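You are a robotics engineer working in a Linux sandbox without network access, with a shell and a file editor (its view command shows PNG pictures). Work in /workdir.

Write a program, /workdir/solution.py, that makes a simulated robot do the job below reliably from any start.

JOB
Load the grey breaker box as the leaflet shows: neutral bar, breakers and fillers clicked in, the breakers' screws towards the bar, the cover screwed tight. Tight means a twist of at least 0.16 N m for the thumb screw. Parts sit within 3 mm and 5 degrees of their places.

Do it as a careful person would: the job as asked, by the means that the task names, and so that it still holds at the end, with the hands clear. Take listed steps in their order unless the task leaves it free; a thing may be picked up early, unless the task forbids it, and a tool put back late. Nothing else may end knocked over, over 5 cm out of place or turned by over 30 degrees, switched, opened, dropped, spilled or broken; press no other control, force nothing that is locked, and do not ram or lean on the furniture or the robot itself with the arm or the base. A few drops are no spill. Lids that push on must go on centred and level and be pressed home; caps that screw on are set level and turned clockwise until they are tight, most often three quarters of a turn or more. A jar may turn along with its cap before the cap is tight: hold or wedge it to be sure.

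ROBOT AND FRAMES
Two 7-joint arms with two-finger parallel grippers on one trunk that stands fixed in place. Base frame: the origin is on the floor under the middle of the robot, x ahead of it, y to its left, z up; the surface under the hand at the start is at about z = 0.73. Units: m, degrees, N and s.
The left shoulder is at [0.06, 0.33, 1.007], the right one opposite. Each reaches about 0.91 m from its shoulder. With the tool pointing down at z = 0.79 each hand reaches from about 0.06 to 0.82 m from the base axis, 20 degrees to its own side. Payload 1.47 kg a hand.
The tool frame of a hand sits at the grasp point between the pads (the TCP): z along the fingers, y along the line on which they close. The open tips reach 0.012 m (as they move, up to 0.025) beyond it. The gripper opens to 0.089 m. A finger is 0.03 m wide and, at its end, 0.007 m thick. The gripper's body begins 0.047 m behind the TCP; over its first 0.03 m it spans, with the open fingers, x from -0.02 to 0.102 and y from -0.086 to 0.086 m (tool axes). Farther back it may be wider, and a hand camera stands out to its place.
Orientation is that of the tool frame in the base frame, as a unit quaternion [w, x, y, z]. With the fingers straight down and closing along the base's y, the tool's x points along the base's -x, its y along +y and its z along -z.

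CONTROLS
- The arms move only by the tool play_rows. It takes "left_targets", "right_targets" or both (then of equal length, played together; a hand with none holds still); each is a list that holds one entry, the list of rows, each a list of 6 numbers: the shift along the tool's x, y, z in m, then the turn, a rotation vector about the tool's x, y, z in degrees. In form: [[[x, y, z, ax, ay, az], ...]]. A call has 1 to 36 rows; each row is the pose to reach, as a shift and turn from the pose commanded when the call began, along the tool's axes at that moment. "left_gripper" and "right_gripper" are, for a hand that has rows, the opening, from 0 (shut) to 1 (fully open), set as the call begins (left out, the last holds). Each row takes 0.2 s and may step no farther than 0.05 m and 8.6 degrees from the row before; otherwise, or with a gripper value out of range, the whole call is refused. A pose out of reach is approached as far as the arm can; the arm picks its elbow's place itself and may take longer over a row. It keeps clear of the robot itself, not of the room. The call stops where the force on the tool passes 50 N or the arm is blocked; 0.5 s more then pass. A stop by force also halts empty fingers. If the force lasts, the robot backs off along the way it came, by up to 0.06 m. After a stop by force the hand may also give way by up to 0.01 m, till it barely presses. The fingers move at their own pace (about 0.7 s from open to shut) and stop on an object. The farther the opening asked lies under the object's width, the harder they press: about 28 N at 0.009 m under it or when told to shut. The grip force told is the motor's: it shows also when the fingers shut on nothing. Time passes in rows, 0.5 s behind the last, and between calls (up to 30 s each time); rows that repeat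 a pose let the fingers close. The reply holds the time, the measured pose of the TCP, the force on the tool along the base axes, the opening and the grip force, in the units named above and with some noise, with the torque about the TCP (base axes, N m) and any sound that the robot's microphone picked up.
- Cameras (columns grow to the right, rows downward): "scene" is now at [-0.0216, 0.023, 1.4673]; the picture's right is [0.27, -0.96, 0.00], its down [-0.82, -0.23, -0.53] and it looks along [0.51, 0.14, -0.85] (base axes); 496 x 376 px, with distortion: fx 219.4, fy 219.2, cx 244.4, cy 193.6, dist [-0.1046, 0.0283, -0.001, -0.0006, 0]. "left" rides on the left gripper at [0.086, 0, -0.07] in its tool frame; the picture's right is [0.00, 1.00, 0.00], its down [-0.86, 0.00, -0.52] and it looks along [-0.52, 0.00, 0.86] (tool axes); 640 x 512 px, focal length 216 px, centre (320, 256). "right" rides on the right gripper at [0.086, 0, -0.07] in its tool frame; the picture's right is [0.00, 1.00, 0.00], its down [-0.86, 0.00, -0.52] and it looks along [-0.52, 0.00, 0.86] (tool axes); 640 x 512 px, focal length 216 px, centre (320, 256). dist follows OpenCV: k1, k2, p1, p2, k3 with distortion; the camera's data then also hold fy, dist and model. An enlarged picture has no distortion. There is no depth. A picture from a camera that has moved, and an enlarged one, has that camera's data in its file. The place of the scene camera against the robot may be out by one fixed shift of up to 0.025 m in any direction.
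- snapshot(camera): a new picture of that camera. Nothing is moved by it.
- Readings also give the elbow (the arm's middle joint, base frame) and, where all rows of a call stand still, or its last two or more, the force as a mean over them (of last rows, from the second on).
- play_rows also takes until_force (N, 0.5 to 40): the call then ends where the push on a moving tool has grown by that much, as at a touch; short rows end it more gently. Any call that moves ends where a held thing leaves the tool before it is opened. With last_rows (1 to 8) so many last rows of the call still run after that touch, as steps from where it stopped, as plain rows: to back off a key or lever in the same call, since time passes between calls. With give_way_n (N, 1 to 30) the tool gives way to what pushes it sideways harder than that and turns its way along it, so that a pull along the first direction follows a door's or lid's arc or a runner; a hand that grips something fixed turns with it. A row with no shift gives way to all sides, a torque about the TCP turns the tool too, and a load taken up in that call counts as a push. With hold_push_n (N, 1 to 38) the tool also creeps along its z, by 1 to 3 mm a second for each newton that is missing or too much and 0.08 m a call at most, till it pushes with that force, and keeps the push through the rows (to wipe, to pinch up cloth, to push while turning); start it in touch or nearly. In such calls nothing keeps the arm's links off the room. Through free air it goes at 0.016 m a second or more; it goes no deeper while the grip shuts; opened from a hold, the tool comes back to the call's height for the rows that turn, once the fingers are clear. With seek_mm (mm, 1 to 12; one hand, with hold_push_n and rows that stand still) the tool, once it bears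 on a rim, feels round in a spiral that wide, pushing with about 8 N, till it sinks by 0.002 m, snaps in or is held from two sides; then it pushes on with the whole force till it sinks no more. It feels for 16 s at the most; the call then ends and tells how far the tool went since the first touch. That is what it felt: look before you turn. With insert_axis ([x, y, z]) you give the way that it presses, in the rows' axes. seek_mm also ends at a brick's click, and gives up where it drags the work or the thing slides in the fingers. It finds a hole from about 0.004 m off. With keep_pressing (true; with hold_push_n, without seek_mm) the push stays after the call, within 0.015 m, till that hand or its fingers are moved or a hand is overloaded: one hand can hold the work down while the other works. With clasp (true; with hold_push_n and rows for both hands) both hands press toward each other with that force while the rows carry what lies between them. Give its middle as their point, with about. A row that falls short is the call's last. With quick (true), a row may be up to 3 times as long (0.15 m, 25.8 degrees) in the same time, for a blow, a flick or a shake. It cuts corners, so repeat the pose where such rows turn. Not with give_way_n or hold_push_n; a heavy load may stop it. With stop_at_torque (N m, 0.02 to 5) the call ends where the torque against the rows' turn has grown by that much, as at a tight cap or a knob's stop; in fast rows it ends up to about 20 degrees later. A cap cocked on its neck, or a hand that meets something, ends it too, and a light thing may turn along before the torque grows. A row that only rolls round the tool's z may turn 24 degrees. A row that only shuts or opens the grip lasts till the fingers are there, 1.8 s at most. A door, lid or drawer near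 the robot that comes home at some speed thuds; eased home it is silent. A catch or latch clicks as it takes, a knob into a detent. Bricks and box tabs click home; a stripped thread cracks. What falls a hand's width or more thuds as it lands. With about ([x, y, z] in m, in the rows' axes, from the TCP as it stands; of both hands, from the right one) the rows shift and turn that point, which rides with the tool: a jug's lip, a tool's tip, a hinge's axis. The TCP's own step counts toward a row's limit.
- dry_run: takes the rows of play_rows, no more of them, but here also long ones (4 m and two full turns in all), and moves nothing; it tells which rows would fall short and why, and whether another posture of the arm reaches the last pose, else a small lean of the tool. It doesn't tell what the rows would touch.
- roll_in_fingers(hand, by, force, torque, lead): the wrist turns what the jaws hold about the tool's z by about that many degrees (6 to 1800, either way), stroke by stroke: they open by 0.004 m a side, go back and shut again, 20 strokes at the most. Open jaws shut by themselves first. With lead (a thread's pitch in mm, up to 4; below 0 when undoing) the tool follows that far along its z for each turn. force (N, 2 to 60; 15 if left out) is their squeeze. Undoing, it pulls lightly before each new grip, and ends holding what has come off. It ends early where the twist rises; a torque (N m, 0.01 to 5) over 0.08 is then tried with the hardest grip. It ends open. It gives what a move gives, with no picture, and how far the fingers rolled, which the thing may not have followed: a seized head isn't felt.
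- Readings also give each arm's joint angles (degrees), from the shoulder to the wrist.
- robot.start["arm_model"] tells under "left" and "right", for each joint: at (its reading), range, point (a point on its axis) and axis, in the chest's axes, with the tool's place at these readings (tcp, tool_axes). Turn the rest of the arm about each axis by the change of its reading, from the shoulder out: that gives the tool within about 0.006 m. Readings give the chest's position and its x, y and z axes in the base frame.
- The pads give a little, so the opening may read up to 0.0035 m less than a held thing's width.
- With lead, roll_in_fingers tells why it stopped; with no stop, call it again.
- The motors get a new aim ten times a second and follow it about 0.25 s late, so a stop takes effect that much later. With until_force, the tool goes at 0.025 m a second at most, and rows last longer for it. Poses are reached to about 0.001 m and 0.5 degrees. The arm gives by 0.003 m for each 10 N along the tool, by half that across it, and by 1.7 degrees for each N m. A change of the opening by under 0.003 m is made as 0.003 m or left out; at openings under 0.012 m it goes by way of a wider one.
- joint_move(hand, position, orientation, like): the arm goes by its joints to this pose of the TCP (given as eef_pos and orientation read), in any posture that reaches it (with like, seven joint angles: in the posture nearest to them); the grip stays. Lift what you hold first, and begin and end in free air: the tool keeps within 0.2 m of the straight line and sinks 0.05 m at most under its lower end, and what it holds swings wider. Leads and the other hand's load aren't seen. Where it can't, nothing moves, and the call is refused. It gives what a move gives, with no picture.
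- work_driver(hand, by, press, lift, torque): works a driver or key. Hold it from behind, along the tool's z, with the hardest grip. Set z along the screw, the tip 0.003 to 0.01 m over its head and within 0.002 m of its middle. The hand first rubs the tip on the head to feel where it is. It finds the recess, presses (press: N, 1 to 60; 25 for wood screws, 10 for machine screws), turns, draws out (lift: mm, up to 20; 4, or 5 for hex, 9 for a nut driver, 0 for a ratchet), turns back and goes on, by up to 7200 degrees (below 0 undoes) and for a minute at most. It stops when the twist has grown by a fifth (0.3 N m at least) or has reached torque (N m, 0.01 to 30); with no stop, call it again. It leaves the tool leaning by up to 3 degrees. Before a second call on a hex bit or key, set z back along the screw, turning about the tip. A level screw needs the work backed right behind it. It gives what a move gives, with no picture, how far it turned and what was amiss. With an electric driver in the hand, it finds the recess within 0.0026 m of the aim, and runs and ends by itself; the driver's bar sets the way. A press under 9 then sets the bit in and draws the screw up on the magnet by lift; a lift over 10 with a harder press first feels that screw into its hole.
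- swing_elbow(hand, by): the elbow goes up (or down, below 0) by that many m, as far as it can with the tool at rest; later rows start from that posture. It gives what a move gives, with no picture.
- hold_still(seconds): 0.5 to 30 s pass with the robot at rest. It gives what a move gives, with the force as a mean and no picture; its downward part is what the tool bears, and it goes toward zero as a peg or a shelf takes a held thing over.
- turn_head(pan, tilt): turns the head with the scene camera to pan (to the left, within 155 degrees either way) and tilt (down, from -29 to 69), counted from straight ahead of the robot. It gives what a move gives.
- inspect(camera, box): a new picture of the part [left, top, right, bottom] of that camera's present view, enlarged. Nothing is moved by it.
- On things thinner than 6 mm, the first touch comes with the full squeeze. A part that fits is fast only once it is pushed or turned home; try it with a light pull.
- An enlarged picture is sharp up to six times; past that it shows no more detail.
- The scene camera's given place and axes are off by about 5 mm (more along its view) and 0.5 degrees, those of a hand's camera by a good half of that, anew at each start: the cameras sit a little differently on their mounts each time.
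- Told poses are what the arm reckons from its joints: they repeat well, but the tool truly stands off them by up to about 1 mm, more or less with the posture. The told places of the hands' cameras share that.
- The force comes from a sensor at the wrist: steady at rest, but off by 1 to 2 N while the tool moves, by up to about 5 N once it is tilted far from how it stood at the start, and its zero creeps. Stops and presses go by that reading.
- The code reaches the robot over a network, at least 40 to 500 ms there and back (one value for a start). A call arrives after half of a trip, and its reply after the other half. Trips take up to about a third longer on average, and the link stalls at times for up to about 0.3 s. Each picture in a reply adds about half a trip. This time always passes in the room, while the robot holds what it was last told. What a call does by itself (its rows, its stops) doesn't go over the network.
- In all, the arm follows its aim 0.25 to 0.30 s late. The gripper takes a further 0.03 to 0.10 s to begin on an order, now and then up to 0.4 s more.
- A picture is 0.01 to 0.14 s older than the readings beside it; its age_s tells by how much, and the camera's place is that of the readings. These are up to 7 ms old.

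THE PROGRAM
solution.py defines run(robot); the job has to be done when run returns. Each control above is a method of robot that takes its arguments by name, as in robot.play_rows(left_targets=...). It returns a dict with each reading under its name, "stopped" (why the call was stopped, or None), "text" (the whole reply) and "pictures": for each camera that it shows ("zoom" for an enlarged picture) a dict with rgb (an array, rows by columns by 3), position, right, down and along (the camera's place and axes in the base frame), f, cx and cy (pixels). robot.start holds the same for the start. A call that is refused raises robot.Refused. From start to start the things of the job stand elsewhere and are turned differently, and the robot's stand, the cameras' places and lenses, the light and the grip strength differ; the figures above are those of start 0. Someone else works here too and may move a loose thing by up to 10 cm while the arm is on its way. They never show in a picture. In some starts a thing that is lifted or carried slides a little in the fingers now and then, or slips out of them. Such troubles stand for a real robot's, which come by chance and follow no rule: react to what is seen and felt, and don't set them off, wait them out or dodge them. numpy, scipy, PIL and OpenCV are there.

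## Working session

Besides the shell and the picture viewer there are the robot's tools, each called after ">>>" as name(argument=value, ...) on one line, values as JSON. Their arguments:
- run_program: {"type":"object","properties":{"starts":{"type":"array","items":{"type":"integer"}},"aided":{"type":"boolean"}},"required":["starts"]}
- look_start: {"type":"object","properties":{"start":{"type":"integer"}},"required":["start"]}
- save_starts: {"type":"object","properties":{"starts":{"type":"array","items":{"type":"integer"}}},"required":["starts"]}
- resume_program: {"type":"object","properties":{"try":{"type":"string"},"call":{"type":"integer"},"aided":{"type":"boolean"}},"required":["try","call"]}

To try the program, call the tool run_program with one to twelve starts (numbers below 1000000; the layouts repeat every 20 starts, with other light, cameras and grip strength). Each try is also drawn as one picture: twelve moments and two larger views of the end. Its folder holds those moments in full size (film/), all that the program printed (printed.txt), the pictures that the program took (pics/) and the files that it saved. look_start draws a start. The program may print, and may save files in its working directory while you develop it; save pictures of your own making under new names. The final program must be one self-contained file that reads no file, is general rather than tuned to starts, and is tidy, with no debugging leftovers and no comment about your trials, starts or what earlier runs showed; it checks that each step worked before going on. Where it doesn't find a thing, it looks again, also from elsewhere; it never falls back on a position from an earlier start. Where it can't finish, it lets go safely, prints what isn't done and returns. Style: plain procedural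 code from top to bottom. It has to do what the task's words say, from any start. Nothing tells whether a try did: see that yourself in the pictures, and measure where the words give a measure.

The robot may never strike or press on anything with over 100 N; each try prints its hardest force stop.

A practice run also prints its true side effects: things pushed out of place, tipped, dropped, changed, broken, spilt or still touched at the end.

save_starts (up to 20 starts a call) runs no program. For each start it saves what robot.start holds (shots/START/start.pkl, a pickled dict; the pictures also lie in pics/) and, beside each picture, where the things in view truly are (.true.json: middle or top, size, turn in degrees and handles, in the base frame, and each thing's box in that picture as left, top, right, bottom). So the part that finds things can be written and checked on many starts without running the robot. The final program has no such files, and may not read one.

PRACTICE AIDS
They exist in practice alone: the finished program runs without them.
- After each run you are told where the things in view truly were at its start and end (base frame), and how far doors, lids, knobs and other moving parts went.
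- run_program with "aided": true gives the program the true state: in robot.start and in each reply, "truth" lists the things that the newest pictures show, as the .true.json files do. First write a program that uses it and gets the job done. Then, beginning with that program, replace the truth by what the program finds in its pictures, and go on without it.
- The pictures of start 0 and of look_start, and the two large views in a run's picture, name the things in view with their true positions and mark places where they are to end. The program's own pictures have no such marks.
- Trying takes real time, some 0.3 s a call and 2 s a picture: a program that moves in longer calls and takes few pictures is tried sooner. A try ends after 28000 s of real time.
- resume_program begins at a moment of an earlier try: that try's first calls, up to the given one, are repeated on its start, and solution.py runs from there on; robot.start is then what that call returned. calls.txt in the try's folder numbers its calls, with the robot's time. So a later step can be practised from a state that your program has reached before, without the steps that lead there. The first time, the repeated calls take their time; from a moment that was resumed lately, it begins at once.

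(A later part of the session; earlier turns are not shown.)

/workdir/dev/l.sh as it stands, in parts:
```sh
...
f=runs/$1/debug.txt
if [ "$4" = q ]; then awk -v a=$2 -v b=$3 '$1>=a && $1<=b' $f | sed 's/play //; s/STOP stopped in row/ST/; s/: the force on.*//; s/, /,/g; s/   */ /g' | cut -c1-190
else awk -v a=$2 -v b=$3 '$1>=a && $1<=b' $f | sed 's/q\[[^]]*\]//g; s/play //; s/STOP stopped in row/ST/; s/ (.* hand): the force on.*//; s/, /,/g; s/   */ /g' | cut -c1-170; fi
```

```bash
cd /workdir; cat src/i_grasps.py src/a_geometry.py src/d_clearance.py
```

```text
# ---------------------------------------------------------------- ways of holding the things

OPEN_BY = 0.012
AXES = {"x": np.array([1.0, 0, 0]), "y": np.array([0, 1.0, 0]), "z": np.array([0, 0, 1.0])}


def family(closing, between, approaches, depth, laterals, tilts, cost=0.0, seats=False):
    """Grasps that close along an axis between two faces (mm), with the fingertips at depth along the approach.

    laterals are places along the third axis, tilts are turns about the closing axis.
    Those that are upright can seat the thing if seats is set.
    """
    found = []
    for name in approaches.split():
        approach = AXES[name[1]] * (1 if name[0] == "+" else -1)
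        across = np.abs(np.cross(approach, AXES[closing]))
        width = (between[1] - between[0]) * MM
        for lateral, tilt, side in itertools.product(laterals, np.radians(tilts), (1, -1)):
            tip = AXES[closing] * np.mean(between) + across * lateral + approach * (depth - 15 * abs(np.sin(tilt)))
            y, z = side * AXES[closing], approach * np.cos(tilt) + across * np.sin(tilt)
            found.append((frame(np.c_[np.cross(y, z), y, z], tip * MM - z * tip_depth(width)), width,
                          cost + abs(tilt), seats and tilt == 0))
    return found


def breaker_grasps(half):
    depth = half - 3 if half < 20 else 6
    return (family("y", span(22), "-z", -48.5, (-6, 6), (-20, 0, 20), seats=True)
            + family("y", span(37.5), "+x -x", depth, (15, 24), (-30, -15, 0, 15, 30))
            + family("y", span(22), "+x -x", depth, (63,), (0, -20), 1.5)
            + family("z", (0, 63.2), "+x -x", depth, (-17,), (0, 20), 1.0)
            + family("z", (0, 45), "+x -x", depth, (40,), (0, -20), 2.0)
            + family("x", span(half), "-z", -38, (-10, 10), (-20, 0, 20), 0.5)
            + family("x", span(half), "+y -y", -15, (16, 28), (0, 25), 0.5))


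@functools.cache
def grasps(name):
    """The tool's poses in the thing's frame, the widths, the costs and which of them can seat it."""
    if name in BREAKERS:
        found = breaker_grasps(25.1 if name == "green" else 12.4)
    elif name == "bar":
        found = (family("y", span(5), "-z", -5, (-12, 0, 12), (0,), seats=True)
                 + family("z", (0, 17), "+y -y", 3.5, (-36, -20, 20, 36), (-30, -15, 0, 15, 30))
                 + family("y", span(5), "+z", 14, (-36, 36), (-30, 0, 30), 0.5)
                 + family("y", span(5), "-z", -4, (-36, 36), (-30, 0, 30), 0.5))
    elif name == "filler":
        found = (family("y", span(13.9), "-z", -19.5, (0,), (-25, 0, 25), seats=True)
                 + family("x", span(7), "-z", -13, (0,), (-25, 0, 25), 0.5)
                 + family("y", span(26.9), "+x -x", 7, (-1, 6), (-20, 0, 20), 1.0)
                 + family("y", span(26.9), "+z", 12, (0,), (-30, 0, 30), 1.0)
                 + family("x", span(12.2), "+y -y", -10, (-1,), (0, 30), 1.0))
    elif name == "screw":
        found = (family("y", span(11.45), "-z", -14.5, (0,), (0,), seats=True)
                 + family("y", span(2.8), "+x", 6, (-5,), (0, 30), 1.0)
                 + family("y", span(2.8), "+z", 10, (0,), (-45, 0), 1.0))
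        found = [(turn("z", yaw) @ pose, *rest) for pose, *rest in found for yaw in range(0, 180, 30)]
    elif name == "housing":
        found = [grasp for wall in ((-85, -81.5), (81.5, 85))
                 for grasp in family("y", wall, "-z", -44, (0,), (-20, 0, 20))]
    elif name == "cover":
        found = family("y", (SLOT_Y + 23, 89), "-z", -1.2, (0,), (0,))
    else:
        found = family("y", span(25), "-z", -11, (-149, 149), range(-40, 41, 10))
    return tuple(np.array(column) for column in zip(*found))


def opened(width):
    return min(width + OPEN_BY, FULL_WIDTH)


def gripper_gaps(poses, widths, scene, limit=0.012):
    """The clearance of the gripper at each pose, at the opening given for it."""
    sizes, gaps = np.round(np.asarray(widths) / MM).astype(int), np.zeros(len(poses))
    for size in np.unique(sizes):
        gaps[sizes == size] = clearance(gripper_shape(int(size)), poses[sizes == size], scene, limit)
    return gaps


def crowding(gaps, least, ample=0.010):
    return np.where(gaps < least, np.inf, 3 * np.clip((ample - gaps) / (ample - least), 0, 1) ** 2)


def strain(world, hand, poses):
    """What it costs to have the tool at these poses; infinite where it cannot go."""
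    stretch, roll = wrist_state(hand, poses)
    cost = 15 * np.maximum(stretch - 0.56, 0) + np.maximum(np.abs(roll) - 100, 0) / 35
    for barred in world["barred"][hand]:
        near = np.linalg.norm(poses[..., :3, 3] - barred[:3, 3], axis=-1) < 0.04
        alike = (poses[..., :3, :3] * barred[:3, :3]).sum((-1, -2)) > 2.93
        cost = np.where(near & alike, np.inf, cost)
    return np.where((stretch > 0.645) | (np.abs(roll) > 168), np.inf, cost)


def backed_off(poses):
    """Where the tool waits and looks before it goes in for a grasp."""
    return poses @ shift(z=-0.105)


def working_costs(world, hand, poses, widths, fixed, loose, extra=()):
    """The costs of closing or opening the fingers at these poses, with the ways in and out."""
    cost = np.where(poses[:, 2, 2] > -0.72, np.inf, 2 * (1 + poses[:, 2, 2]))
    cost += np.max([strain(world, hand, place) for place in (poses, backed_off(poses), shift(z=0.085) @ poses,
                                                             *(poses @ step for step in extra))], 0)
    wide = np.minimum(widths + OPEN_BY, FULL_WIDTH)
    checks = [(poses, widths), (poses, wide), *((poses @ step, wide) for step in extra)]
    checks += [(poses @ shift(z=-back), wide) for back in (0.02, 0.05)]
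    checks += [(shift(z=up) @ poses, wide) for up in (0.02, 0.05)]
    gaps = np.full(len(poses), 0.012)
    for places, openings in checks:
        live = np.isfinite(cost) & (gaps >= 0.003)
        gaps[live] = np.min([gaps[live], gripper_gaps(places[live], openings[live], fixed) + 0.0022,
                             gripper_gaps(places[live], openings[live], loose)], 0)
    return cost + crowding(gaps, 0.003)


def meeting_poses(world, hand, own, others):
    """Poses of a thing in the air at which both hands lean in alike, one with its own grasp, one with the others."""
    middle, between = unit(own[:3, 2] + others[:, :3, 2]), unit(own[:3, 2] - others[:, :3, 2])
    wanted = np.c_[(0.0, 0.0, -1.0), (0.0, -SIDE[hand], 0.0), (-SIDE[hand], 0.0, 0.0)]
    axes = wanted @ np.stack([middle, between, np.cross(middle, between)], 1)
    poses = np.tile(np.eye(4), (len(others), 1, 1))
    poses[:, :3, :3] = axes
    poses[:, :3, 3] = world["meeting"] - np.einsum("nij,nj->ni", axes, (own[:3, 3] + others[:, :3, 3]) / 2)
    return poses


def meeting_costs(world, hand, own, width, table):
    """The costs of a handover between a hand with its own grasp and the other hand with each grasp."""
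    others, widths, costs, _ = table
    cosines = others[:, :3, 2] @ own[:3, 2]
    poses = meeting_poses(world, hand, own, others)
    cost = np.where(np.abs(cosines) > 0.72, np.inf, 2.0 + costs + np.abs(cosines))
    cost += strain(world, hand, poses @ own) + strain(world, OTHER[hand], poses @ others)
    live = np.isfinite(cost)
    gaps = gripper_gaps(others[live], np.minimum(widths[live] + OPEN_BY, FULL_WIDTH),
                        [(gripper_shape(round(opened(width) / MM)), own)], 0.016)
    cost[live] += crowding(gaps, 0.005, 0.016)
    return cost


def table_for(thing):
    """The thing's grasps; if it is held, the grip as it is comes last."""
    table = grasps(thing["kind"])
    if thing["state"] not in HANDS:
        return table
    last = thing["grip"], thing["width"], 0.0, thing["seats"]
    return tuple(np.concatenate([column, [entry]]) for column, entry in zip(table, last))


def cheapest(costs, count):
    return [index for index in np.argsort(costs)[:count] if np.isfinite(costs[index])]


def plan(world, thing, goals, seating, ignored=()):
    """The cheapest way to bring a thing to one of the goals, by up to two handovers.

    Gives the cost, the (hand, grasp) pairs in their order and the goal.
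    """
    table = poses, widths, costs, seats = table_for(thing)
    fixed, loose = fixtures(world, thing), shapes_of(world, small_loose(world), thing, *ignored)
    strokes = [turn("z", -50), turn("z", 50)] if thing["kind"] == "screw" and seating else []
    upright = thing["kind"] == "screw" and thing["state"] == "loose" and thing["pose"][2, 2] > 0.9
    usable = np.flatnonzero(seats | (not seating))
    begin, end, chosen = {}, {}, {}
    for hand in HANDS:
        begin[hand], end[hand] = np.full((2, len(poses)), np.inf)
        if thing["state"] == hand:
            begin[hand][-1] = 0.0
        elif thing["state"] == "loose":
            begin[hand] = costs + working_costs(world, hand, thing["pose"] @ poses, widths, fixed, loose,
                                                [turn("z", -45)] * int(upright))
        there = (np.array(goals)[:, None] @ poses[usable]).reshape(-1, 4, 4)
        each = working_costs(world, hand, there, np.tile(widths[usable], len(goals)), fixed, loose, strokes)
        each = each.reshape(len(goals), -1) + 0.02 * np.arange(len(goals))[:, None]
        chosen[hand] = np.zeros(len(poses), int)
        end[hand][usable], chosen[hand][usable] = each.min(0), each.argmin(0)
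    options = [(begin[hand][k] + end[hand][k], [(hand, k)]) for hand in HANDS
               for k in cheapest(begin[hand] + end[hand], 1)]
    for hand in HANDS if thing["kind"] in MAIN_CLASS and not (options and thing["state"] in HANDS) else ():
        firsts, lasts = cheapest(begin[hand], 16), cheapest(end[hand], 6)
        rows = {k: meeting_costs(world, hand, poses[k], widths[k], table) for k in firsts + lasts if firsts}
        for first in firsts:
            so_far = begin[hand][first] + rows[first]
            options += [((so_far + end[OTHER[hand]])[k], [(hand, first), (OTHER[hand], k)])
                        for k in cheapest(so_far + end[OTHER[hand]], 1)]
            options += [((so_far + rows[last])[k] + end[hand][last], [(hand, first), (OTHER[hand], k), (hand, last)])
                        for last in lasts for k in cheapest(so_far + rows[last], 1)]
    if not options:
        return np.inf, [], None
    cost, steps = min(options, key=lambda option: option[0])
    return cost, steps, goals[chosen[steps[-1][0]][steps[-1][1]]]


def free_places(world, thing, lies, reserved=(), count=5):
    """Poses in which the thing can be set down, in one of the given lies; the handiest first."""
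    form, board = SHAPES[thing["kind"]], world["board"]
    spots = [(x, y, 0.0) for x in np.arange(-0.12, 0.64, 0.015) for y in np.arange(-0.20, 0.05, 0.015)]
    if thing["kind"] in MAIN_CLASS:
        spots += [(x, y, -0.012) for x in (-0.26, 0.77) for y in np.arange(-0.19, 0.05, 0.03)]
    spots = carry(board, spots)
    poses = np.array([[shift(*spot) @ lie for lie in lies] for spot in spots])
    scene = fixtures(world, thing)[1:] + shapes_of(world, small_loose(world), thing) + list(reserved)
    gaps = clearance(form, poses, scene, 0.035).reshape(poses.shape[:2])
    hovers = np.array([shift(*spot) @ shift(z=0.06) @ DOWN for spot in spots])
    stretch = np.max([wrist_state(hand, hovers)[0] for hand in HANDS], 0)
    cost = 100 * (0.035 - gaps.mean(1)) + 12 * np.maximum(stretch - 0.5, 0)
    cost[gaps.max(1) < 0.010] = np.inf
    places = []
    for _ in range(count):
        for best in cheapest(cost, 1):
            places += list(poses[best][gaps[best] >= max(0.010, gaps[best].max() - 0.012)])
            cost[np.linalg.norm(spots - spots[best], axis=1) < 0.05] = np.inf
    return places
import contextlib
import functools
import itertools

import cv2
import numpy as np
from scipy.linalg import block_diag
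from scipy.ndimage import gaussian_filter
from scipy.spatial import ConvexHull
from scipy.spatial.transform import Rotation

MM = 0.001
BOARD_Z = 0.742
HANDS = ("left", "right")
OTHER = {"left": "right", "right": "left"}
SIDE = {"left": 1.0, "right": -1.0}
BREAKERS = ("green", "red", "blue")


class Mishap(Exception):
    """A step did not go as planned."""


# ---------------------------------------------------------------- poses (4 x 4 matrices)

def frame(axes=None, origin=(0.0, 0.0, 0.0)):
    pose = np.eye(4)
    if axes is not None:
        pose[:3, :3] = axes
    pose[:3, 3] = origin
    return pose


def shift(x=0.0, y=0.0, z=0.0):
    return frame(None, (x, y, z))


def turn(axis, degrees):
    return frame(Rotation.from_euler(axis, degrees, degrees=True).as_matrix())


def inverse(pose):
    axes = np.swapaxes(pose[..., :3, :3], -1, -2)
    result = np.zeros_like(pose)
    result[..., :3, :3] = axes
    result[..., :3, 3] = -np.einsum("...ij,...j->...i", axes, pose[..., :3, 3])
    result[..., 3, 3] = 1.0
    return result


def carry(pose, points):
    return np.asarray(points) @ pose[:3, :3].T + pose[:3, 3]


def unit(vectors):
    return vectors / np.maximum(np.linalg.norm(vectors, axis=-1, keepdims=True), 1e-12)


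def rotation_vector(axes):
    return Rotation.from_matrix(axes).as_rotvec()


def nudged(pose, step, pivot):
    """The pose shifted by step[:3] and turned by the rotation vector step[3:] about pivot."""
    axes = Rotation.from_rotvec(step[3:]).as_matrix()
    return frame(axes, pivot + step[:3] - axes @ pivot) @ pose


def step_between(pose, goal, point):
    """The step that nudges the pose onto the goal, about a point that rides with it."""
    return np.r_[carry(goal, point) - carry(pose, point), rotation_vector(goal[:3, :3] @ pose[:3, :3].T)]


def apart(first, second, point=(0.0, 0.0, 0.0)):
    """Distance (m) between two poses at a point that rides with them, and the angle (degrees)."""
    angle = np.linalg.norm(rotation_vector(first[:3, :3].T @ second[:3, :3]))
    return np.linalg.norm(carry(first, point) - carry(second, point)), np.degrees(angle)


def placed(pose, x=0.0, y=0.0, z=0.0):
    """The pose shifted along its own axes, in mm."""
    return pose @ shift(x * MM, y * MM, z * MM)


def heading(pose):
    return np.degrees(np.arctan2(pose[1, 0], pose[0, 0]))


DOWN = frame(np.diag([-1.0, 1.0, -1.0]))


# ---------------------------------------------------------------- keeping clear

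def boxes_of(scene):
    """The plain boxes of (shape, pose) pairs: their middles, axes and half sizes."""
    return (np.vstack([carry(pose, form["box middles"]) for form, pose in scene]),
            np.vstack([np.tile(pose[:3, :3], (len(form["box middles"]), 1, 1)) for form, pose in scene]),
            np.vstack([form["box halves"] for form, _ in scene]))


def clearance(form, poses, scene, limit=0.012):
    """For each pose of the shape, its least gap to the scene (below 0: they overlap), up to limit."""
    poses = np.reshape(poses, (-1, 4, 4))
    result = np.full(len(poses), limit)
    if not scene or not len(poses):
        return result
    middles, axes, halves = boxes_of(scene)
    for own_middle, own_half in zip(form["box middles"], form["box halves"]):
        offsets = middles[None] - (poses[:, :3, :3] @ own_middle + poses[:, :3, 3])[:, None]
        theirs = np.einsum("pbi,bij->pbj", offsets, axes)
        near = (np.abs(theirs) - halves).max(2) < np.linalg.norm(own_half) + limit
        which, box = np.nonzero(near & (result > -0.003)[:, None])
        own = np.einsum("ni,nij->nj", offsets[which, box], poses[which, :3, :3])
        cosines = np.swapaxes(poses[which, :3, :3], 1, 2) @ axes[box]
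        sizes, other = np.abs(cosines), halves[box]
        gaps = np.maximum((np.abs(own) - own_half - np.einsum("nij,nj->ni", sizes, other)).max(1),
                          (np.abs(theirs[which, box]) - other - own_half @ sizes).max(1))
        for i, j in np.ndindex(3, 3):
            i1, i2, j1, j2 = (i + 1) % 3, (i + 2) % 3, (j + 1) % 3, (j + 2) % 3
            gap = (np.abs(own[:, i2] * cosines[:, i1, j] - own[:, i1] * cosines[:, i2, j])
                   - own_half[i1] * sizes[:, i2, j] - own_half[i2] * sizes[:, i1, j]
                   - other[:, j1] * sizes[:, i, j2] - other[:, j2] * sizes[:, i, j1])
            sine = np.sqrt(np.maximum(1 - cosines[:, i, j] ** 2, 1e-9))
            gaps = np.where(sine > 0.05, np.maximum(gaps, gap / sine), gaps)
        np.minimum.at(result, which, gaps)
    return result
```

```bash
cd /workdir; for s in 50 52 55 57; do echo == $s; awk '/LOWER_INTO screw/{p=1} p{print} /roll/{if(p){p=0}}' runs/021_start$s/debug.txt | sed 's/q\[[^]]*\]//g; s/play //; s/STOP stopped in row/ST/; s/ (.* hand): the force on.*//; s/, /,/g; s/   */ /g' | cut -c1-130 | head -42; done; cat runs/022_start56/printed.txt | head -40
```

```text
== 50
 716.9 LOWER_INTO screw [488.0,-130.8,890.0] [-0.1,0.1,-89.1]
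 719.2 #421 r [489.2,-130.5,921.3] F[-0.1,0.3,-0.2] w22.8 
 723.0 #422 r [489.5,-131.5,853.7] F[0.1,0.2,0.0] w22.8 
 724.4 #423 r [489.6,-139.0,853.0] F[0.1,0.4,-0.1] w22.8 
 726.6 #424 r [490.2,-138.6,846.3] F[0.0,0.3,-0.1] w22.8 ST 8
 728.7 #425 r [489.8,-139.0,854.3] F[0.1,0.3,-0.2] w22.8 
 730.2 #426 r [489.1,-131.0,852.8] F[-0.1,0.4,-0.2] w22.8 
 732.4 #427 r [488.3,-131.1,843.3] F[1.3,0.4,-2.6] w22.8 ST 8
 733.9 #428 r [489.2,-131.1,844.2] F[-0.1,0.3,-0.2] w35.2 
 735.5 #429 r [488.9,-130.7,924.6] F[-0.1,0.4,0.1] w35.2 
 735.5 HOLD_OVER screw [489.3,-131.1,802.6] [0.0,-0.0,-88.9]
 735.5 plan screw loose 0.4 [('l',7)] 
 735.5 TAKE left screw [489.3,-131.1,802.6] [0.0,-0.0,-88.9] 7
 739.3 #431 r [330.7,-501.3,998.0] F[-0.1,0.4,0.1] w35.2 
 741.0 #432 l [329.2,499.0,999.8] F[0.0,-0.2,0.3] w34.7 
 745.4 #434 l [489.0,-130.8,946.8] F[-0.2,-0.3,0.1] w34.7 
 745.4 fit screw [71] 0.78 [-0.7,0.9,0.0,0.0,-0.0,-0.0] 
 747.0 #437 l [489.0,-130.7,946.8] F[-0.2,-0.5,0.3] w34.7 
 752.4 #438 l [488.0,-130.1,842.4] F[-0.2,-0.3,0.2] w34.7 
 753.9 #439 l [487.6,-130.4,842.5] F[-1.5,-1.0,0.7] w22.8 
 756.4 #440 l [487.3,-130.8,842.4] F[-1.5,-3.1,0.5] w22.3 
 758.5 #441 l [488.2,-130.4,850.7] F[-0.3,-0.4,0.1] w22.3 
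 760.2 #442 l [487.7,-130.3,927.9] F[-0.1,-0.3,0.3] w22.3 
 760.2 plan screw left 0.0 [('l',60)] 
 763.3 #444 l [626.7,165.5,927.0] F[-0.2,-0.6,0.1] w22.3 
 763.3 grip [73] 0.87
 763.3 fit housing [72,73] 0.80 [-0.1,0.7,-0.3,-0.1,-0.0,0.0] 
 763.3 plan screw left 0.0 [('l',60)] 
 763.3 LOWER_INTO screw [626.8,165.5,887.6] [-0.0,0.0,-88.7]
 765.8 #447 l [625.7,165.0,921.7] F[-0.6,-0.7,0.1] w22.3 
 769.5 #448 l [626.4,165.3,855.5] F[-0.3,-0.3,0.0] w22.3 
 771.0 #449 l [626.3,157.1,854.2] F[-0.1,-0.3,0.2] w22.3 
 773.5 #450 l [627.5,157.3,846.0] F[-0.2,0.0,0.5] w22.3 ST 9
 775.6 #451 l [626.5,157.6,854.3] F[-0.2,-0.3,0.0] w22.3 
 777.1 #452 l [626.8,166.1,854.0] F[-0.2,-0.3,0.0] w22.3 
 779.6 #453 l [626.1,166.5,842.7] F[-1.3,1.9,0.6] w22.3 ST 9
 780.9 #454 l [626.1,166.4,842.7] F[-1.3,2.1,0.6] w22.3 
 840.5 #455 roll l [626.3,165.1,839.9] F[-0.3,-0.3,0.4] w34.0 1040.0 
 958.5 LOWER_INTO screw [482.9,162.2,888.0] [-0.0,-0.1,-89.0]
 961.0 #480 r [484.1,162.1,922.0] F[-0.3,0.9,-0.1] w22.8 
 964.8 #481 r [483.2,161.4,853.7] F[-0.3,0.6,-0.3] w22.8 
 966.3 #482 r [483.6,153.8,853.7] F[-0.2,0.5,-0.1] w22.8 
== 52
 757.1 LOWER_INTO screw [543.4,128.4,888.5] [-0.0,0.3,153.0]
 759.3 #448 r [541.1,128.2,921.4] F[0.4,-0.5,-0.3] w22.8 
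 763.0 #449 r [541.7,127.8,854.2] F[0.3,-0.7,-0.2] w22.8 
 764.4 #450 r [535.2,131.6,852.9] F[0.3,-0.7,-0.3] w22.8 
 766.6 #451 r [534.9,132.0,846.2] F[0.1,-0.7,0.5] w22.8 ST 8
 768.6 #452 r [534.2,131.5,854.2] F[0.4,-0.6,-0.4] w22.8 
 770.0 #453 r [541.7,127.8,853.3] F[0.2,-0.4,-0.4] w22.8 
 772.3 #454 r [541.0,128.1,842.8] F[-0.1,-0.5,0.2] w22.8 ST 8
 773.7 #455 r [542.1,128.1,842.5] F[0.2,-0.5,-0.2] w34.4 
 775.3 #456 r [541.0,127.8,923.3] F[0.4,-0.4,-0.3] w34.4 
 775.3 HOLD_OVER screw [541.7,127.9,802.9] [-0.0,0.1,153.0]
 775.3 plan screw loose 0.7 [('l',1)] 
 775.3 TAKE left screw [541.7,127.9,802.9] [-0.0,0.1,153.0] 1
 779.9 #458 r [332.4,-501.0,1002.5] F[0.2,-0.5,-0.2] w34.4 
 781.3 #459 l [330.1,500.3,1000.2] F[0.2,-0.5,-0.2] w34.8 
 784.6 #461 l [541.2,127.7,946.8] F[0.4,-0.8,-0.1] w34.8 
 784.6 fit screw [73] 0.88 [0.0,0.7,0.0,0.0,-0.0,0.0] 
 785.7 #464 l [540.9,128.8,947.9] F[0.2,-0.9,-0.2] w34.8 
 791.1 #465 l [541.4,128.8,842.2] F[0.3,-0.8,-0.5] w34.8 
 792.7 #466 l [541.5,128.3,842.5] F[0.6,-2.6,-0.3] w22.8 
 795.3 #467 l [541.9,128.6,842.5] F[-0.6,-1.3,-0.2] w22.8 
 797.3 #468 l [541.7,128.6,850.2] F[0.3,-0.8,-0.3] w22.8 
 798.9 #469 l [541.4,128.9,926.7] F[0.1,-0.6,-0.3] w22.8 
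 798.9 plan screw left 0.7 [('l',60)] 
 803.1 #471 l [684.6,135.4,928.1] F[0.2,-0.7,-0.3] w22.8 
 803.1 grip [75] 0.86
 803.1 fit housing [74,75] 0.72 [1.0,0.5,-0.2,-0.1,0.0,0.0] 
 803.1 plan screw left 0.7 [('l',60)] 
 803.1 LOWER_INTO screw [684.8,135.6,890.0] [-0.1,-0.1,93.0]
 805.3 #474 l [685.3,136.0,920.4] F[0.4,-0.6,-0.3] w22.8 
 809.0 #475 l [685.2,135.7,853.7] F[0.2,-0.6,-0.1] w22.8 
 810.4 #476 l [685.5,143.5,853.3] F[0.4,-0.5,-0.2] w22.8 
 812.7 #477 l [685.3,143.2,846.1] F[0.1,-0.1,0.4] w22.8 ST 9
 814.7 #478 l [685.0,143.6,853.3] F[0.5,-0.5,-0.4] w22.8 
 816.1 #479 l [685.0,136.1,853.0] F[0.1,-0.5,-0.4] w22.8 
 818.5 #480 l [685.3,136.3,842.5] F[0.5,-0.5,0.1] w22.8 ST 9
 819.6 #481 l [685.3,136.3,842.5] F[0.2,-0.6,-0.2] w22.8 
 879.3 #482 roll l [684.8,136.4,840.5] F[0.3,-0.1,-0.1] w34.4 1040.0 
 996.1 LOWER_INTO screw [700.9,-156.5,888.9] [-0.0,0.0,123.3]
 998.8 #507 r [700.4,-156.7,921.1] F[0.3,-0.5,-0.3] w22.8 
1002.5 #508 r [700.0,-156.2,854.5] F[0.4,-0.5,0.0] w22.8 
1003.9 #509 r [696.3,-149.6,853.1] F[0.3,-0.5,-0.2] w22.8 
== 55
1002.4 LOWER_INTO screw [552.7,181.9,886.8] [-0.0,-0.1,-89.8]
1006.0 #533 l [553.0,181.0,922.1] F[0.2,0.3,0.1] w22.7 
1009.9 #534 l [552.6,180.9,855.2] F[0.7,0.4,-0.1] w22.7 
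1011.6 #535 l [552.5,173.2,854.1] F[0.1,0.5,0.0] w22.7 
1014.1 #536 l [553.2,173.0,846.4] F[0.4,0.6,0.5] w22.7 ST 9
1016.4 #537 l [552.7,173.1,854.8] F[0.8,0.3,-0.3] w22.7 
1018.0 #538 l [553.0,180.5,853.6] F[0.2,0.0,-0.2] w22.7 
1020.7 #539 l [553.0,181.2,843.2] F[0.8,0.9,0.2] w22.7 ST 9
1022.2 #540 l [552.9,181.1,843.2] F[1.0,1.0,0.4] w22.7 
1084.2 #541 roll l [552.5,182.0,840.2] F[0.1,-0.1,0.2] w34.9 1050.0 
1215.7 LOWER_INTO screw [410.1,180.8,887.6] [-0.0,0.3,-89.9]
1219.6 #566 r [409.7,180.7,922.9] F[0.4,-0.3,0.0] w22.7 
1223.6 #567 r [409.2,180.2,855.4] F[0.4,-0.2,-0.3] w22.7 
1225.3 #568 r [409.2,172.5,854.4] F[0.5,-0.2,-0.3] w22.7 
1227.8 #569 r [409.7,172.7,847.0] F[0.5,-0.2,0.4] w22.7 ST 8
1230.2 #570 r [409.5,173.2,855.2] F[0.4,-0.2,-0.4] w22.7 
1232.0 #571 r [409.8,180.4,853.8] F[0.4,-0.1,-0.3] w22.7 
1234.6 #572 r [408.6,181.3,845.7] F[1.7,-0.8,-1.2] w22.7 ST 8
1236.9 #573 r [409.6,180.7,853.2] F[0.3,-0.5,-0.2] w22.7 
1238.5 #574 r [409.8,179.5,854.8] F[0.5,-0.2,-0.5] w22.7 
1241.1 #575 r [409.3,180.9,846.4] F[0.6,2.6,-0.1] w22.7 ST 9
1243.4 #576 r [409.5,180.2,855.1] F[0.4,-0.3,-0.3] w22.7 
1245.1 #577 r [409.1,180.9,853.8] F[0.5,-0.2,-0.3] w22.7 
1247.1 #578 r [409.6,181.5,847.6] F[0.8,0.0,0.2] w22.3 ST 6
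1249.4 #579 r [409.8,182.2,855.0] F[0.5,-0.3,-0.2] w22.3 
1251.1 #580 r [411.5,180.4,854.9] F[0.6,-0.3,-0.4] w22.3 
1253.3 #581 r [410.0,181.2,849.4] F[-0.1,-0.2,0.5] w22.0 ST 7
1255.7 #582 r [410.3,180.5,857.2] F[0.5,-0.1,-0.2] w22.0 
1257.4 #583 r [408.5,181.2,854.0] F[0.3,-0.3,-0.1] w22.0 
1259.4 #584 r [409.5,180.8,849.5] F[1.1,-0.3,0.2] w22.0 ST 5
1261.7 #585 r [408.2,180.7,857.4] F[0.6,-0.4,-0.1] w22.0 
1263.4 #586 r [410.7,179.3,854.2] F[0.6,-0.2,-0.2] w22.0 
1265.2 #587 r [410.1,180.6,849.4] F[-0.1,0.8,0.2] w22.0 ST 5
1267.5 #588 r [411.6,179.8,857.9] F[0.5,-0.4,0.1] w22.0 
1269.2 #589 r [407.8,179.2,854.2] F[0.3,-0.2,-0.3] w22.0 
1271.0 #590 r [408.2,179.3,852.8] F[0.5,-0.6,0.4] w22.0 ST 4
1273.3 #591 r [407.5,179.5,861.4] F[0.6,-0.4,-0.3] w22.0 
1275.0 #592 r [411.1,181.5,853.9] F[0.3,-0.2,-0.3] w22.0 
1276.5 #593 r [411.4,181.7,853.1] F[0.5,-2.3,3.9] w0.0 ST 4
1276.5 !!!! the screw has slipped out of the right hand
1276.5 SEARCH
1281.6 #595 r [330.2,-500.8,994.7] F[0.5,-0.2,-0.1] w0.0 
== 57
 853.4 LOWER_INTO screw [558.5,90.6,887.5] [-0.1,-0.1,-88.9]
 856.5 #481 r [559.5,91.0,922.8] F[-0.3,0.8,-0.2] w22.4 
 860.4 #482 r [558.9,90.0,854.6] F[-0.1,0.7,-0.1] w22.4 
 861.9 #483 r [559.3,82.5,854.0] F[-0.2,0.6,0.1] w22.4 
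 864.2 #484 r [559.5,82.8,846.9] F[0.0,0.9,0.2] w22.4 ST 8
 866.4 #485 r [559.3,82.7,855.1] F[-0.2,0.8,-0.1] w22.4 
 867.9 #486 r [559.3,89.9,853.7] F[-0.2,0.6,-0.2] w22.4 
 870.2 #487 r [558.6,94.0,845.6] F[0.1,1.1,-0.2] w22.9 ST 8
 872.3 #488 r [558.2,93.6,854.1] F[-0.2,0.6,-0.3] w22.9 
 873.8 #489 r [559.5,89.1,853.7] F[0.0,0.5,-0.2] w22.9 
 875.9 #490 r [559.6,89.4,849.3] F[0.0,0.5,0.4] w22.9 ST 7
 878.0 #491 r [559.1,89.2,857.3] F[-0.1,0.7,-0.3] w22.9 
 879.5 #492 r [559.0,92.1,854.3] F[-0.1,0.6,-0.2] w22.9 
 881.6 #493 r [559.3,92.2,849.1] F[-0.3,0.4,0.3] w22.9 ST 7
 883.7 #494 r [559.1,91.9,856.7] F[-0.1,0.6,-0.4] w22.9 
 885.2 #495 r [561.2,90.0,854.6] F[0.0,0.6,-0.2] w22.9 
 887.3 #496 r [560.7,90.5,849.4] F[0.2,0.6,0.3] w22.9 ST 7
 889.5 #497 r [560.3,90.5,857.3] F[-0.2,0.7,-0.4] w22.9 
 891.0 #498 r [558.3,90.0,854.0] F[-0.1,0.4,-0.1] w22.9 
 893.1 #499 r [558.1,90.1,849.1] F[-0.2,0.9,0.4] w22.9 ST 7
 895.2 #500 r [558.0,89.9,857.3] F[0.0,0.7,-0.4] w22.9 
 896.7 #501 r [560.3,89.2,854.0] F[-0.4,0.6,-0.4] w22.9 
 898.8 #502 r [560.9,89.6,849.2] F[0.1,0.6,0.5] w22.9 ST 7
 900.9 #503 r [560.7,88.9,857.1] F[-0.2,0.6,-0.4] w22.9 
 902.4 #504 r [557.6,89.3,854.8] F[-0.2,0.7,-0.3] w22.9 
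 904.5 #505 r [557.5,89.4,849.2] F[-0.1,0.8,0.1] w22.9 ST 7
 906.6 #506 r [557.9,89.5,857.2] F[-0.1,0.6,-0.4] w22.9 
 908.1 #507 r [560.5,91.7,854.1] F[-0.1,0.7,-0.4] w22.9 
 910.3 #508 r [560.7,92.0,849.1] F[-0.4,0.9,0.2] w22.9 ST 7
 912.4 #509 r [560.5,91.4,857.3] F[-0.1,0.5,-0.4] w22.9 
 913.9 #510 r [557.5,92.2,854.2] F[-0.3,0.5,-0.5] w22.9 
 916.0 #511 r [557.8,92.5,849.0] F[-0.5,0.5,0.4] w22.9 ST 7
 918.1 #512 r [557.8,92.1,857.3] F[-0.1,0.9,-0.5] w22.9 
 919.7 #513 r [558.8,87.6,853.8] F[-0.2,0.7,-0.4] w22.9 
 921.8 #514 r [559.8,87.7,849.2] F[-0.3,0.6,0.2] w22.9 ST 7
 923.9 #515 r [559.4,87.7,857.4] F[-0.1,0.6,-0.3] w22.9 
 925.4 #516 r [559.0,93.0,853.8] F[-0.2,0.6,-0.2] w22.9 
 927.6 #517 r [558.6,94.0,845.9] F[-0.2,0.6,0.1] w22.9 ST 7
 929.0 #518 r [558.2,93.6,847.5] F[0.1,0.6,2.4] w22.9 ST 4
 930.3 #519 r [558.7,94.0,847.5] F[-2.6,-0.7,5.7] w22.9 
 931.7 #520 r [558.7,94.1,847.5] F[-2.4,-0.6,5.8] w22.9 
 992.1 #521 roll r [558.3,93.7,843.6] F[-0.2,0.3,-0.2] w34.3 1080.0 
     view 4 1.00 [ 0.1  0.1 -0.3  0.1 -0.  -0. ]
over 0 0 [  0.5   0.4 -12.3] [ 0.   0.1 -0.2] [-0.3 -0.2  0.1] 0.0225
  touch [ 0.1 -1.  -2.7] [-0.1  0.1  0.3] [ 0.1 -0.8 -0.4] 0.0225
  again [ 0.1 -1.  -2.6] [0.  0.1 0.3] [ 0.3 -1.  -0.8] 0.0225
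  again [ 0.  -0.9 -2.6] [-0.1  0.2  0.3] [ 0.5 -1.  -0.9] 0.0225
  free False [-0.3 -2.  -3.6] [  0.3  -0.1 -29.4] [-3.3 -2.8 -4.4] 0.0225
Traceback (most recent call last):
  File "solution.py", line 2003, in run
    try: _run(robot)
         ~~~~^^^^^^^
  File "solution.py", line 1930, in run
    carry_out(world, *steps[0][1:])
    ~~~~~~~~~^^^^^^^^^^^^^^^^^^^^^^
  File "solution.py", line 1880, in carry_out
    return step(world, *arguments)
  File "solution.py", line 2055, in screw_in
    raise KeyError
KeyError

calls 472 views 5 clock 835.2 real 96 seated 9
```

```bash
cd /workdir; for f in runs/01[4-9]*/debug.txt runs/02*/debug.txt; do if grep -q "slipped\|GRIP CHANGED\|caught" $f; then echo "== $f"; awk '/TAKE|HAND_OVER|LOWER_INTO|SET_DOWN/{last=$0; t=$1} /#/{prev=cur; cur=$0} /slipped|GRIP CHANGED|caught/{printf "%s | %.0fs after %s | %s\n", $0, $1-t, substr(last,8,22), substr(cur,12,40)}' $f | sed 's/   */ /g' | cut -c1-190; fi; done
```

```text
== runs/015_start23/debug.txt
 182.2 !!!! the green has slipped out of the left hand | 4s after HAND_OVER green [335.2 | #111 play l [337.4, 274.1, 883.5] F[0.
== runs/017_start40/debug.txt
 210.8 GRIP CHANGED [-0.0, -3.0, -1.8, 3.1, -0.1, 0.1] | 13s after HAND_OVER green [351.3 | #98 hold 
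 291.8 GRIP CHANGED [-0.2, -1.1, -10.0, 1.9, -0.3, -0.0] | 32s after TAKE left red [324.1, | #138 play l [476.6, -80.9, 912.2] F[-0
 830.0 GRIP CHANGED [-2.7, 0.4, -2.1, -0.8, -6.5, 0.0] | 32s after TAKE right screw [523. | #421 play r [590.0, 109.2, 927.2] F[-0
1073.5 GRIP CHANGED [-0.5, -3.3, -3.8, 1.5, -0.2, 0.0] | 38s after TAKE right screw [524. | #536 play r [590.8, 109.1, 926.9] F[-1
1287.7 GRIP CHANGED [-0.2, -1.4, -2.1, 4.4, -0.6, 0.0] | 25s after TAKE right screw [471. | #567 play r [448.5, 128.6, 926.2] F[-1
1487.8 GRIP CHANGED [-2.3, -3.2, -3.3, 1.6, -1.2, 0.0] | 20s after TAKE right screw [472. | #598 play r [551.2, -180.6, 927.8] F[-
== runs/017_start41/debug.txt
 279.5 GRIP CHANGED [1.0, 1.9, 0.3, -0.1, -0.1, -0.2] | 9s after HAND_OVER green [330.4 | #162 hold 
 417.2 !!!! the blue has slipped out of the left hand | 15s after TAKE left blue [389.5, | #248 play l [389.3, 205.3, 899.4] F[0.
 631.4 GRIP CHANGED [-0.3, -2.4, -7.5, -2.1, 0.0, 0.1] | 37s after HAND_OVER red [445.1, | #378 play r [568.9, 0.3, 911.4] F[0.5,
 756.2 GRIP CHANGED [0.7, 2.1, -0.3, 0.3, 0.1, 0.1] | 13s after HAND_OVER blue [425.1, | #454 hold 
== runs/017_start42/debug.txt
 454.0 GRIP CHANGED [0.1, 1.1, -1.6, -4.6, -0.2, 0.1] | 10s after HAND_OVER red [554.7, | #272 hold 
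 619.5 GRIP CHANGED [0.0, -1.1, -5.7, -1.8, -0.1, 0.1] | 35s after HAND_OVER blue [382.0, | #376 play r [571.1, -73.1, 908.1] F[-0
 737.6 GRIP CHANGED [-3.7, 0.1, -3.8, 0.0, -2.6, -0.0] | 19s after TAKE right screw [590. | #466 play r [487.3, -127.0, 926.6] F[-
1125.3 GRIP CHANGED [-2.6, 5.0, -4.1, -2.1, -1.2, -0.0] | 9s after LOWER_INTO screw [628. | #647 play l [629.5, 170.8, 928.0] F[-0
== runs/017_start43/debug.txt
 373.7 GRIP CHANGED [-0.8, 0.7, -4.9, -1.1, -0.1, -0.0] | 23s after TAKE left blue [313.0, | #181 play l [503.0, 71.2, 910.7] F[0.4
 501.7 GRIP CHANGED [-0.7, -1.0, -0.6, 0.2, 127.2, -127.4] | 13s after HAND_OVER red [268.5, | #251 hold 
 547.7 GRIP CHANGED [-0.7, 2.0, -0.9, -0.2, 0.1, -0.0] | 46s after HAND_OVER red [359.9, | #275 play r [501.5, 7.1, 910.9] F[0.5,
 591.5 GRIP CHANGED [0.3, -0.9, -9.1, 1.0, -0.1, -0.0] | 44s after LOWER_INTO red [500.3, | #297 play r [500.8, 5.3, 910.6] F[0.6,
 879.6 GRIP CHANGED [-2.2, -0.8, -7.4, 2.3, -4.1, 0.0] | 24s after TAKE left screw [463.2 | #453 play l [558.2, 186.0, 927.8] F[0.
1102.8 GRIP CHANGED [-2.8, -0.3, -3.8, -0.1, -6.2, -0.0] | 23s after TAKE right screw [463. | #511 play r [418.3, 186.3, 928.1] F[0.
1297.6 GRIP CHANGED [-5.0, -0.3, -4.3, 0.0, 0.1, 0.0] | 22s after TAKE right screw [515. | #540 play r [557.1, -107.9, 927.2] F[-
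1703.2 GRIP CHANGED [-1.5, -3.2, -4.0, -0.7, 0.4, -0.0] | 20s after TAKE right screw [515. | #820 play r [557.4, -108.0, 927.6] F[0
== runs/017_start44/debug.txt
 695.1 GRIP CHANGED [-1.3, 2.2, -4.7, -0.2, -0.1, -0.0] | 17s after TAKE left screw [464.5 | #421 play l [566.7, 139.2, 928.2] F[0.
 874.4 GRIP CHANGED [-2.6, -0.3, -3.9, 0.0, 0.2, 0.0] | 30s after TAKE right screw [516. | #522 play r [568.8, 137.8, 927.4] F[0.
== runs/017_start45/debug.txt
 621.9 GRIP CHANGED [0.1, 1.8, -2.0, -5.5, -0.1, -0.1] | 10s after HAND_OVER red [559.4, | #364 hold 
 661.0 GRIP CHANGED [-0.8, -1.9, -0.4, 0.0, -0.1, -0.0] | 39s after HAND_OVER red [480.9, | #392 play l [597.2, 38.6, 912.5] F[0.0
 780.4 GRIP CHANGED [-0.0, 0.2, -2.2, -4.5, -0.0, 0.0] | 11s after HAND_OVER blue [478.4, | #466 hold 
1233.7 GRIP CHANGED [-2.3, 2.7, -5.2, -3.7, -2.0, -0.0] | 19s after TAKE left screw [534.6 | #858 play l [687.4, 138.2, 928.6] F[-0
== runs/017_start46/debug.txt
 112.3 GRIP CHANGED [-1.9, 0.9, 0.6, -0.0, 0.3, -0.3] | 9s after HAND_OVER bar [376.7, | #60 hold 
 639.1 GRIP CHANGED [-4.5, -0.1, -4.1, 0.2, -2.6, -0.0] | 23s after TAKE right screw [575. | #393 play r [508.0, 96.0, 928.2] F[0.5
 786.9 GRIP CHANGED [-5.1, -0.1, -4.0, 0.1, -1.2, -0.0] | 18s after TAKE right screw [575. | #533 play r [507.5, 95.7, 927.9] F[0.4
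1424.4 GRIP CHANGED [0.6, -3.2, 4.0, 10.3, -0.0, -0.0] | 19s after TAKE left screw [347.1 | #1007 play l [391.2, 22.5, 866.7] F[-0
== runs/017_start47/debug.txt
 348.7 GRIP CHANGED [-0.6, -1.0, -6.9, -1.7, 0.0, 0.0] | 21s after TAKE left blue [381.7, | #190 play l [567.8, 61.3, 910.9] F[-0.
 727.1 GRIP CHANGED [-1.8, 2.5, -4.3, -0.5, -0.3, -0.0] | 27s after TAKE left screw [519.7 | #406 play l [627.9, 171.8, 927.5] F[-0
 948.4 GRIP CHANGED [-3.3, -4.8, -4.6, -2.1, 1.4, 0.0] | 22s after TAKE right screw [571. | #523 play r [473.5, -115.2, 927.3] F[0
== runs/017_start48/debug.txt
 563.3 !!!! the blue has slipped out of the right hand | 6s after HAND_OVER blue [489.3, | #338 play r [472.3, -3.9, 913.6] F[3.7
 744.5 GRIP CHANGED [-2.6, -0.0, -6.2, 0.0, -4.3, 0.0] | 20s after TAKE right screw [661. | #450 play r [557.9, 131.5, 926.7] F[0.
 798.4 GRIP CHANGED [-3.2, 5.1, -9.5, -6.4, -3.7, 0.0] | 19s after TAKE left screw [558.7 | #486 play l [701.6, 131.0, 926.8] F[0.
 836.2 GRIP CHANGED [0.1, -4.5, 3.3, -4.8, 0.0, 0.0] | 57s after TAKE left screw [558.7 | #507 play l [695.0, 142.6, 935.9] F[1.
1046.7 GRIP CHANGED [-1.4, -2.3, -4.0, 1.9, -1.1, 0.0] | 19s after TAKE right screw [609. | #627 play r [547.4, -138.0, 927.5] F[0
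1111.5 GRIP CHANGED [-2.8, 5.1, -5.2, 2.1, 1.1, 0.0] | 27s after LOWER_INTO screw [694. | #668 play l [695.4, 153.4, 927.2] F[0.
== runs/017_start49/debug.txt
 489.2 GRIP CHANGED [0.6, 2.0, -0.2, 0.1, -0.1, 0.0] | 40s after HAND_OVER red [359.9, | #267 play r [557.7, 45.6, 911.6] F[0.8
 790.1 GRIP CHANGED [-1.7, 4.6, -4.9, -0.5, -0.2, 0.0] | 21s after TAKE left screw [516.9 | #446 play l [616.7, 236.4, 926.9] F[0.
1043.2 GRIP CHANGED [-1.6, 4.0, -4.9, -0.6, -0.3, 0.0] | 19s after TAKE left screw [516.2 | #584 play l [616.4, 236.3, 928.7] F[0.
1315.2 GRIP CHANGED [-2.0, -0.7, -4.8, 1.3, -2.4, -0.0] | 30s after TAKE left screw [569.0 | #740 play l [616.8, 236.4, 929.0] F[-0
1643.1 GRIP CHANGED [-0.7, 2.7, -4.6, -3.3, -1.8, 0.0] | 25s after TAKE left screw [467.2 | #900 play l [472.5, 238.5, 926.4] F[-0
== runs/018_start44/debug.txt
 869.7 GRIP CHANGED [0.0, 1.0, -4.8, 10.6, 5.4, 0.0] | 204s after TAKE left screw [464.3 | #462 play l [564.4, 143.4, 927.2] F[-2
== runs/019_start44/debug.txt
 936.6 GRIP CHANGED [0.1, 0.2, -5.4, -0.0, 0.0, -0.0] | 52s after LOWER_INTO screw [425. | #484 play r [426.7, 141.0, 932.1] F[2.
 940.2 !!!! the screw has slipped out of the right hand | 55s after LOWER_INTO screw [425. | #488 play r [365.7, -251.6, 977.0] F[0
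== runs/020_start44/debug.txt
1455.2 GRIP CHANGED [0.5, 1.1, -1.5, 2.5, -0.2, 0.0] | 24s after TAKE left filler [292. | #545 play l [506.0, -18.6, 928.3] F[0.
== runs/021_start50/debug.txt
 429.7 GRIP CHANGED [0.2, 1.1, -1.4, -0.1, 142.5, -109.8] | 12s after HAND_OVER red [396.5, | #246 hold 
== runs/021_start53/debug.txt
 116.9 GRIP CHANGED [-2.0, -1.3, -1.5, 0.0, -1.1, 1.1] | 12s after HAND_OVER bar [321.0, | #55 hold 
 375.6 GRIP CHANGED [-0.3, 2.8, -2.8, -4.3, -0.0, -0.1] | 11s after HAND_OVER red [300.3, | #207 hold 
 499.4 GRIP CHANGED [-0.4, 0.2, -6.8, -0.6, -0.1, -0.0] | 38s after HAND_OVER red [341.3, | #280 play r [545.3, -97.7, 911.7] F[0.
 990.0 GRIP CHANGED [-0.1, -0.1, -2.5, 0.0, -0.0, 0.0] | 25s after TAKE right screw [561. | #483 play r [457.6, 81.4, 928.0] F[-0.
== runs/021_start54/debug.txt
 185.6 GRIP CHANGED [-0.3, -2.0, -1.8, -0.0, 2.2, -2.1] | 14s after HAND_OVER bar [325.1, | #91 hold 
 528.1 GRIP CHANGED [-0.2, 0.2, -4.3, 0.5, -0.0, 0.0] | 45s after LOWER_INTO red [539.3, | #290 play l [538.9, 51.4, 911.8] F[0.0
 587.5 GRIP CHANGED [-0.7, -4.4, -5.8, 4.5, 0.0, -0.0] | 14s after HAND_OVER red [392.9, | #325 hold 
== runs/021_start55/debug.txt
 274.7 GRIP CHANGED [0.6, 1.5, 1.9, 0.6, -0.1, -0.0] | 46s after HAND_OVER green [373.5 | #135 play r [492.3, 131.0, 909.4] F[0.
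1276.5 !!!! the screw has slipped out of the right hand | 61s after LOWER_INTO screw [410. | #593 play r [411.4, 181.7, 853.1] F[0.
== runs/021_start56/debug.txt
 196.4 GRIP CHANGED [0.2, 2.5, -2.5, -2.9, 0.0, -0.0] | 12s after HAND_OVER green [347.0 | #97 hold 
 444.1 GRIP CHANGED [-1.1, -0.5, -3.5, 4.0, 0.0, -0.1] | 11s after HAND_OVER red [428.6, | #244 hold 
 694.7 GRIP CHANGED [-0.5, 0.6, -3.0, 0.3, 0.1, 0.1] | 11s after HAND_OVER blue [386.9, | #393 hold 
 870.4 !!!! the screw has slipped out of the right hand | 50s after LOWER_INTO screw [525. | #489 play r [523.5, 79.2, 851.2] F[-0.
== runs/021_start57/debug.txt
 374.4 GRIP CHANGED [0.0, -0.3, 0.2, -0.6, -126.5, 128.0] | 12s after HAND_OVER red [274.6, | #203 hold 
1687.7 GRIP CHANGED [0.2, -1.8, -0.8, -2.8, -0.1, 0.0] | 26s after TAKE right filler [326 | #634 play r [503.7, -69.5, 928.8] F[-0
== runs/021_start59/debug.txt
 200.5 GRIP CHANGED [-0.7, 3.1, -1.3, -0.3, 0.1, -0.2] | 16s after HAND_OVER green [307.1 | #110 hold 
 314.8 !!!! the blue has slipped out of the right hand | 24s after TAKE right blue [355.6 | #189 play r [354.7, 24.6, 898.9] F[-0.
 538.0 GRIP CHANGED [0.7, 1.6, -5.7, -0.4, 0.0, 0.0] | 40s after HAND_OVER red [298.9, | #338 play l [584.9, -49.5, 910.4] F[0.
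 596.9 GRIP CHANGED [0.1, 1.4, -6.2, 1.2, -0.0, 0.0] | 33s after TAKE right blue [355.7 | #378 play r [587.9, -21.8, 912.6] F[0.
1197.6 GRIP CHANGED [-3.2, 2.1, -0.5, 8.2, 12.2, 0.1] | 24s after TAKE right screw [561. | #572 play r [659.0, -244.1, 928.2] F[-
```

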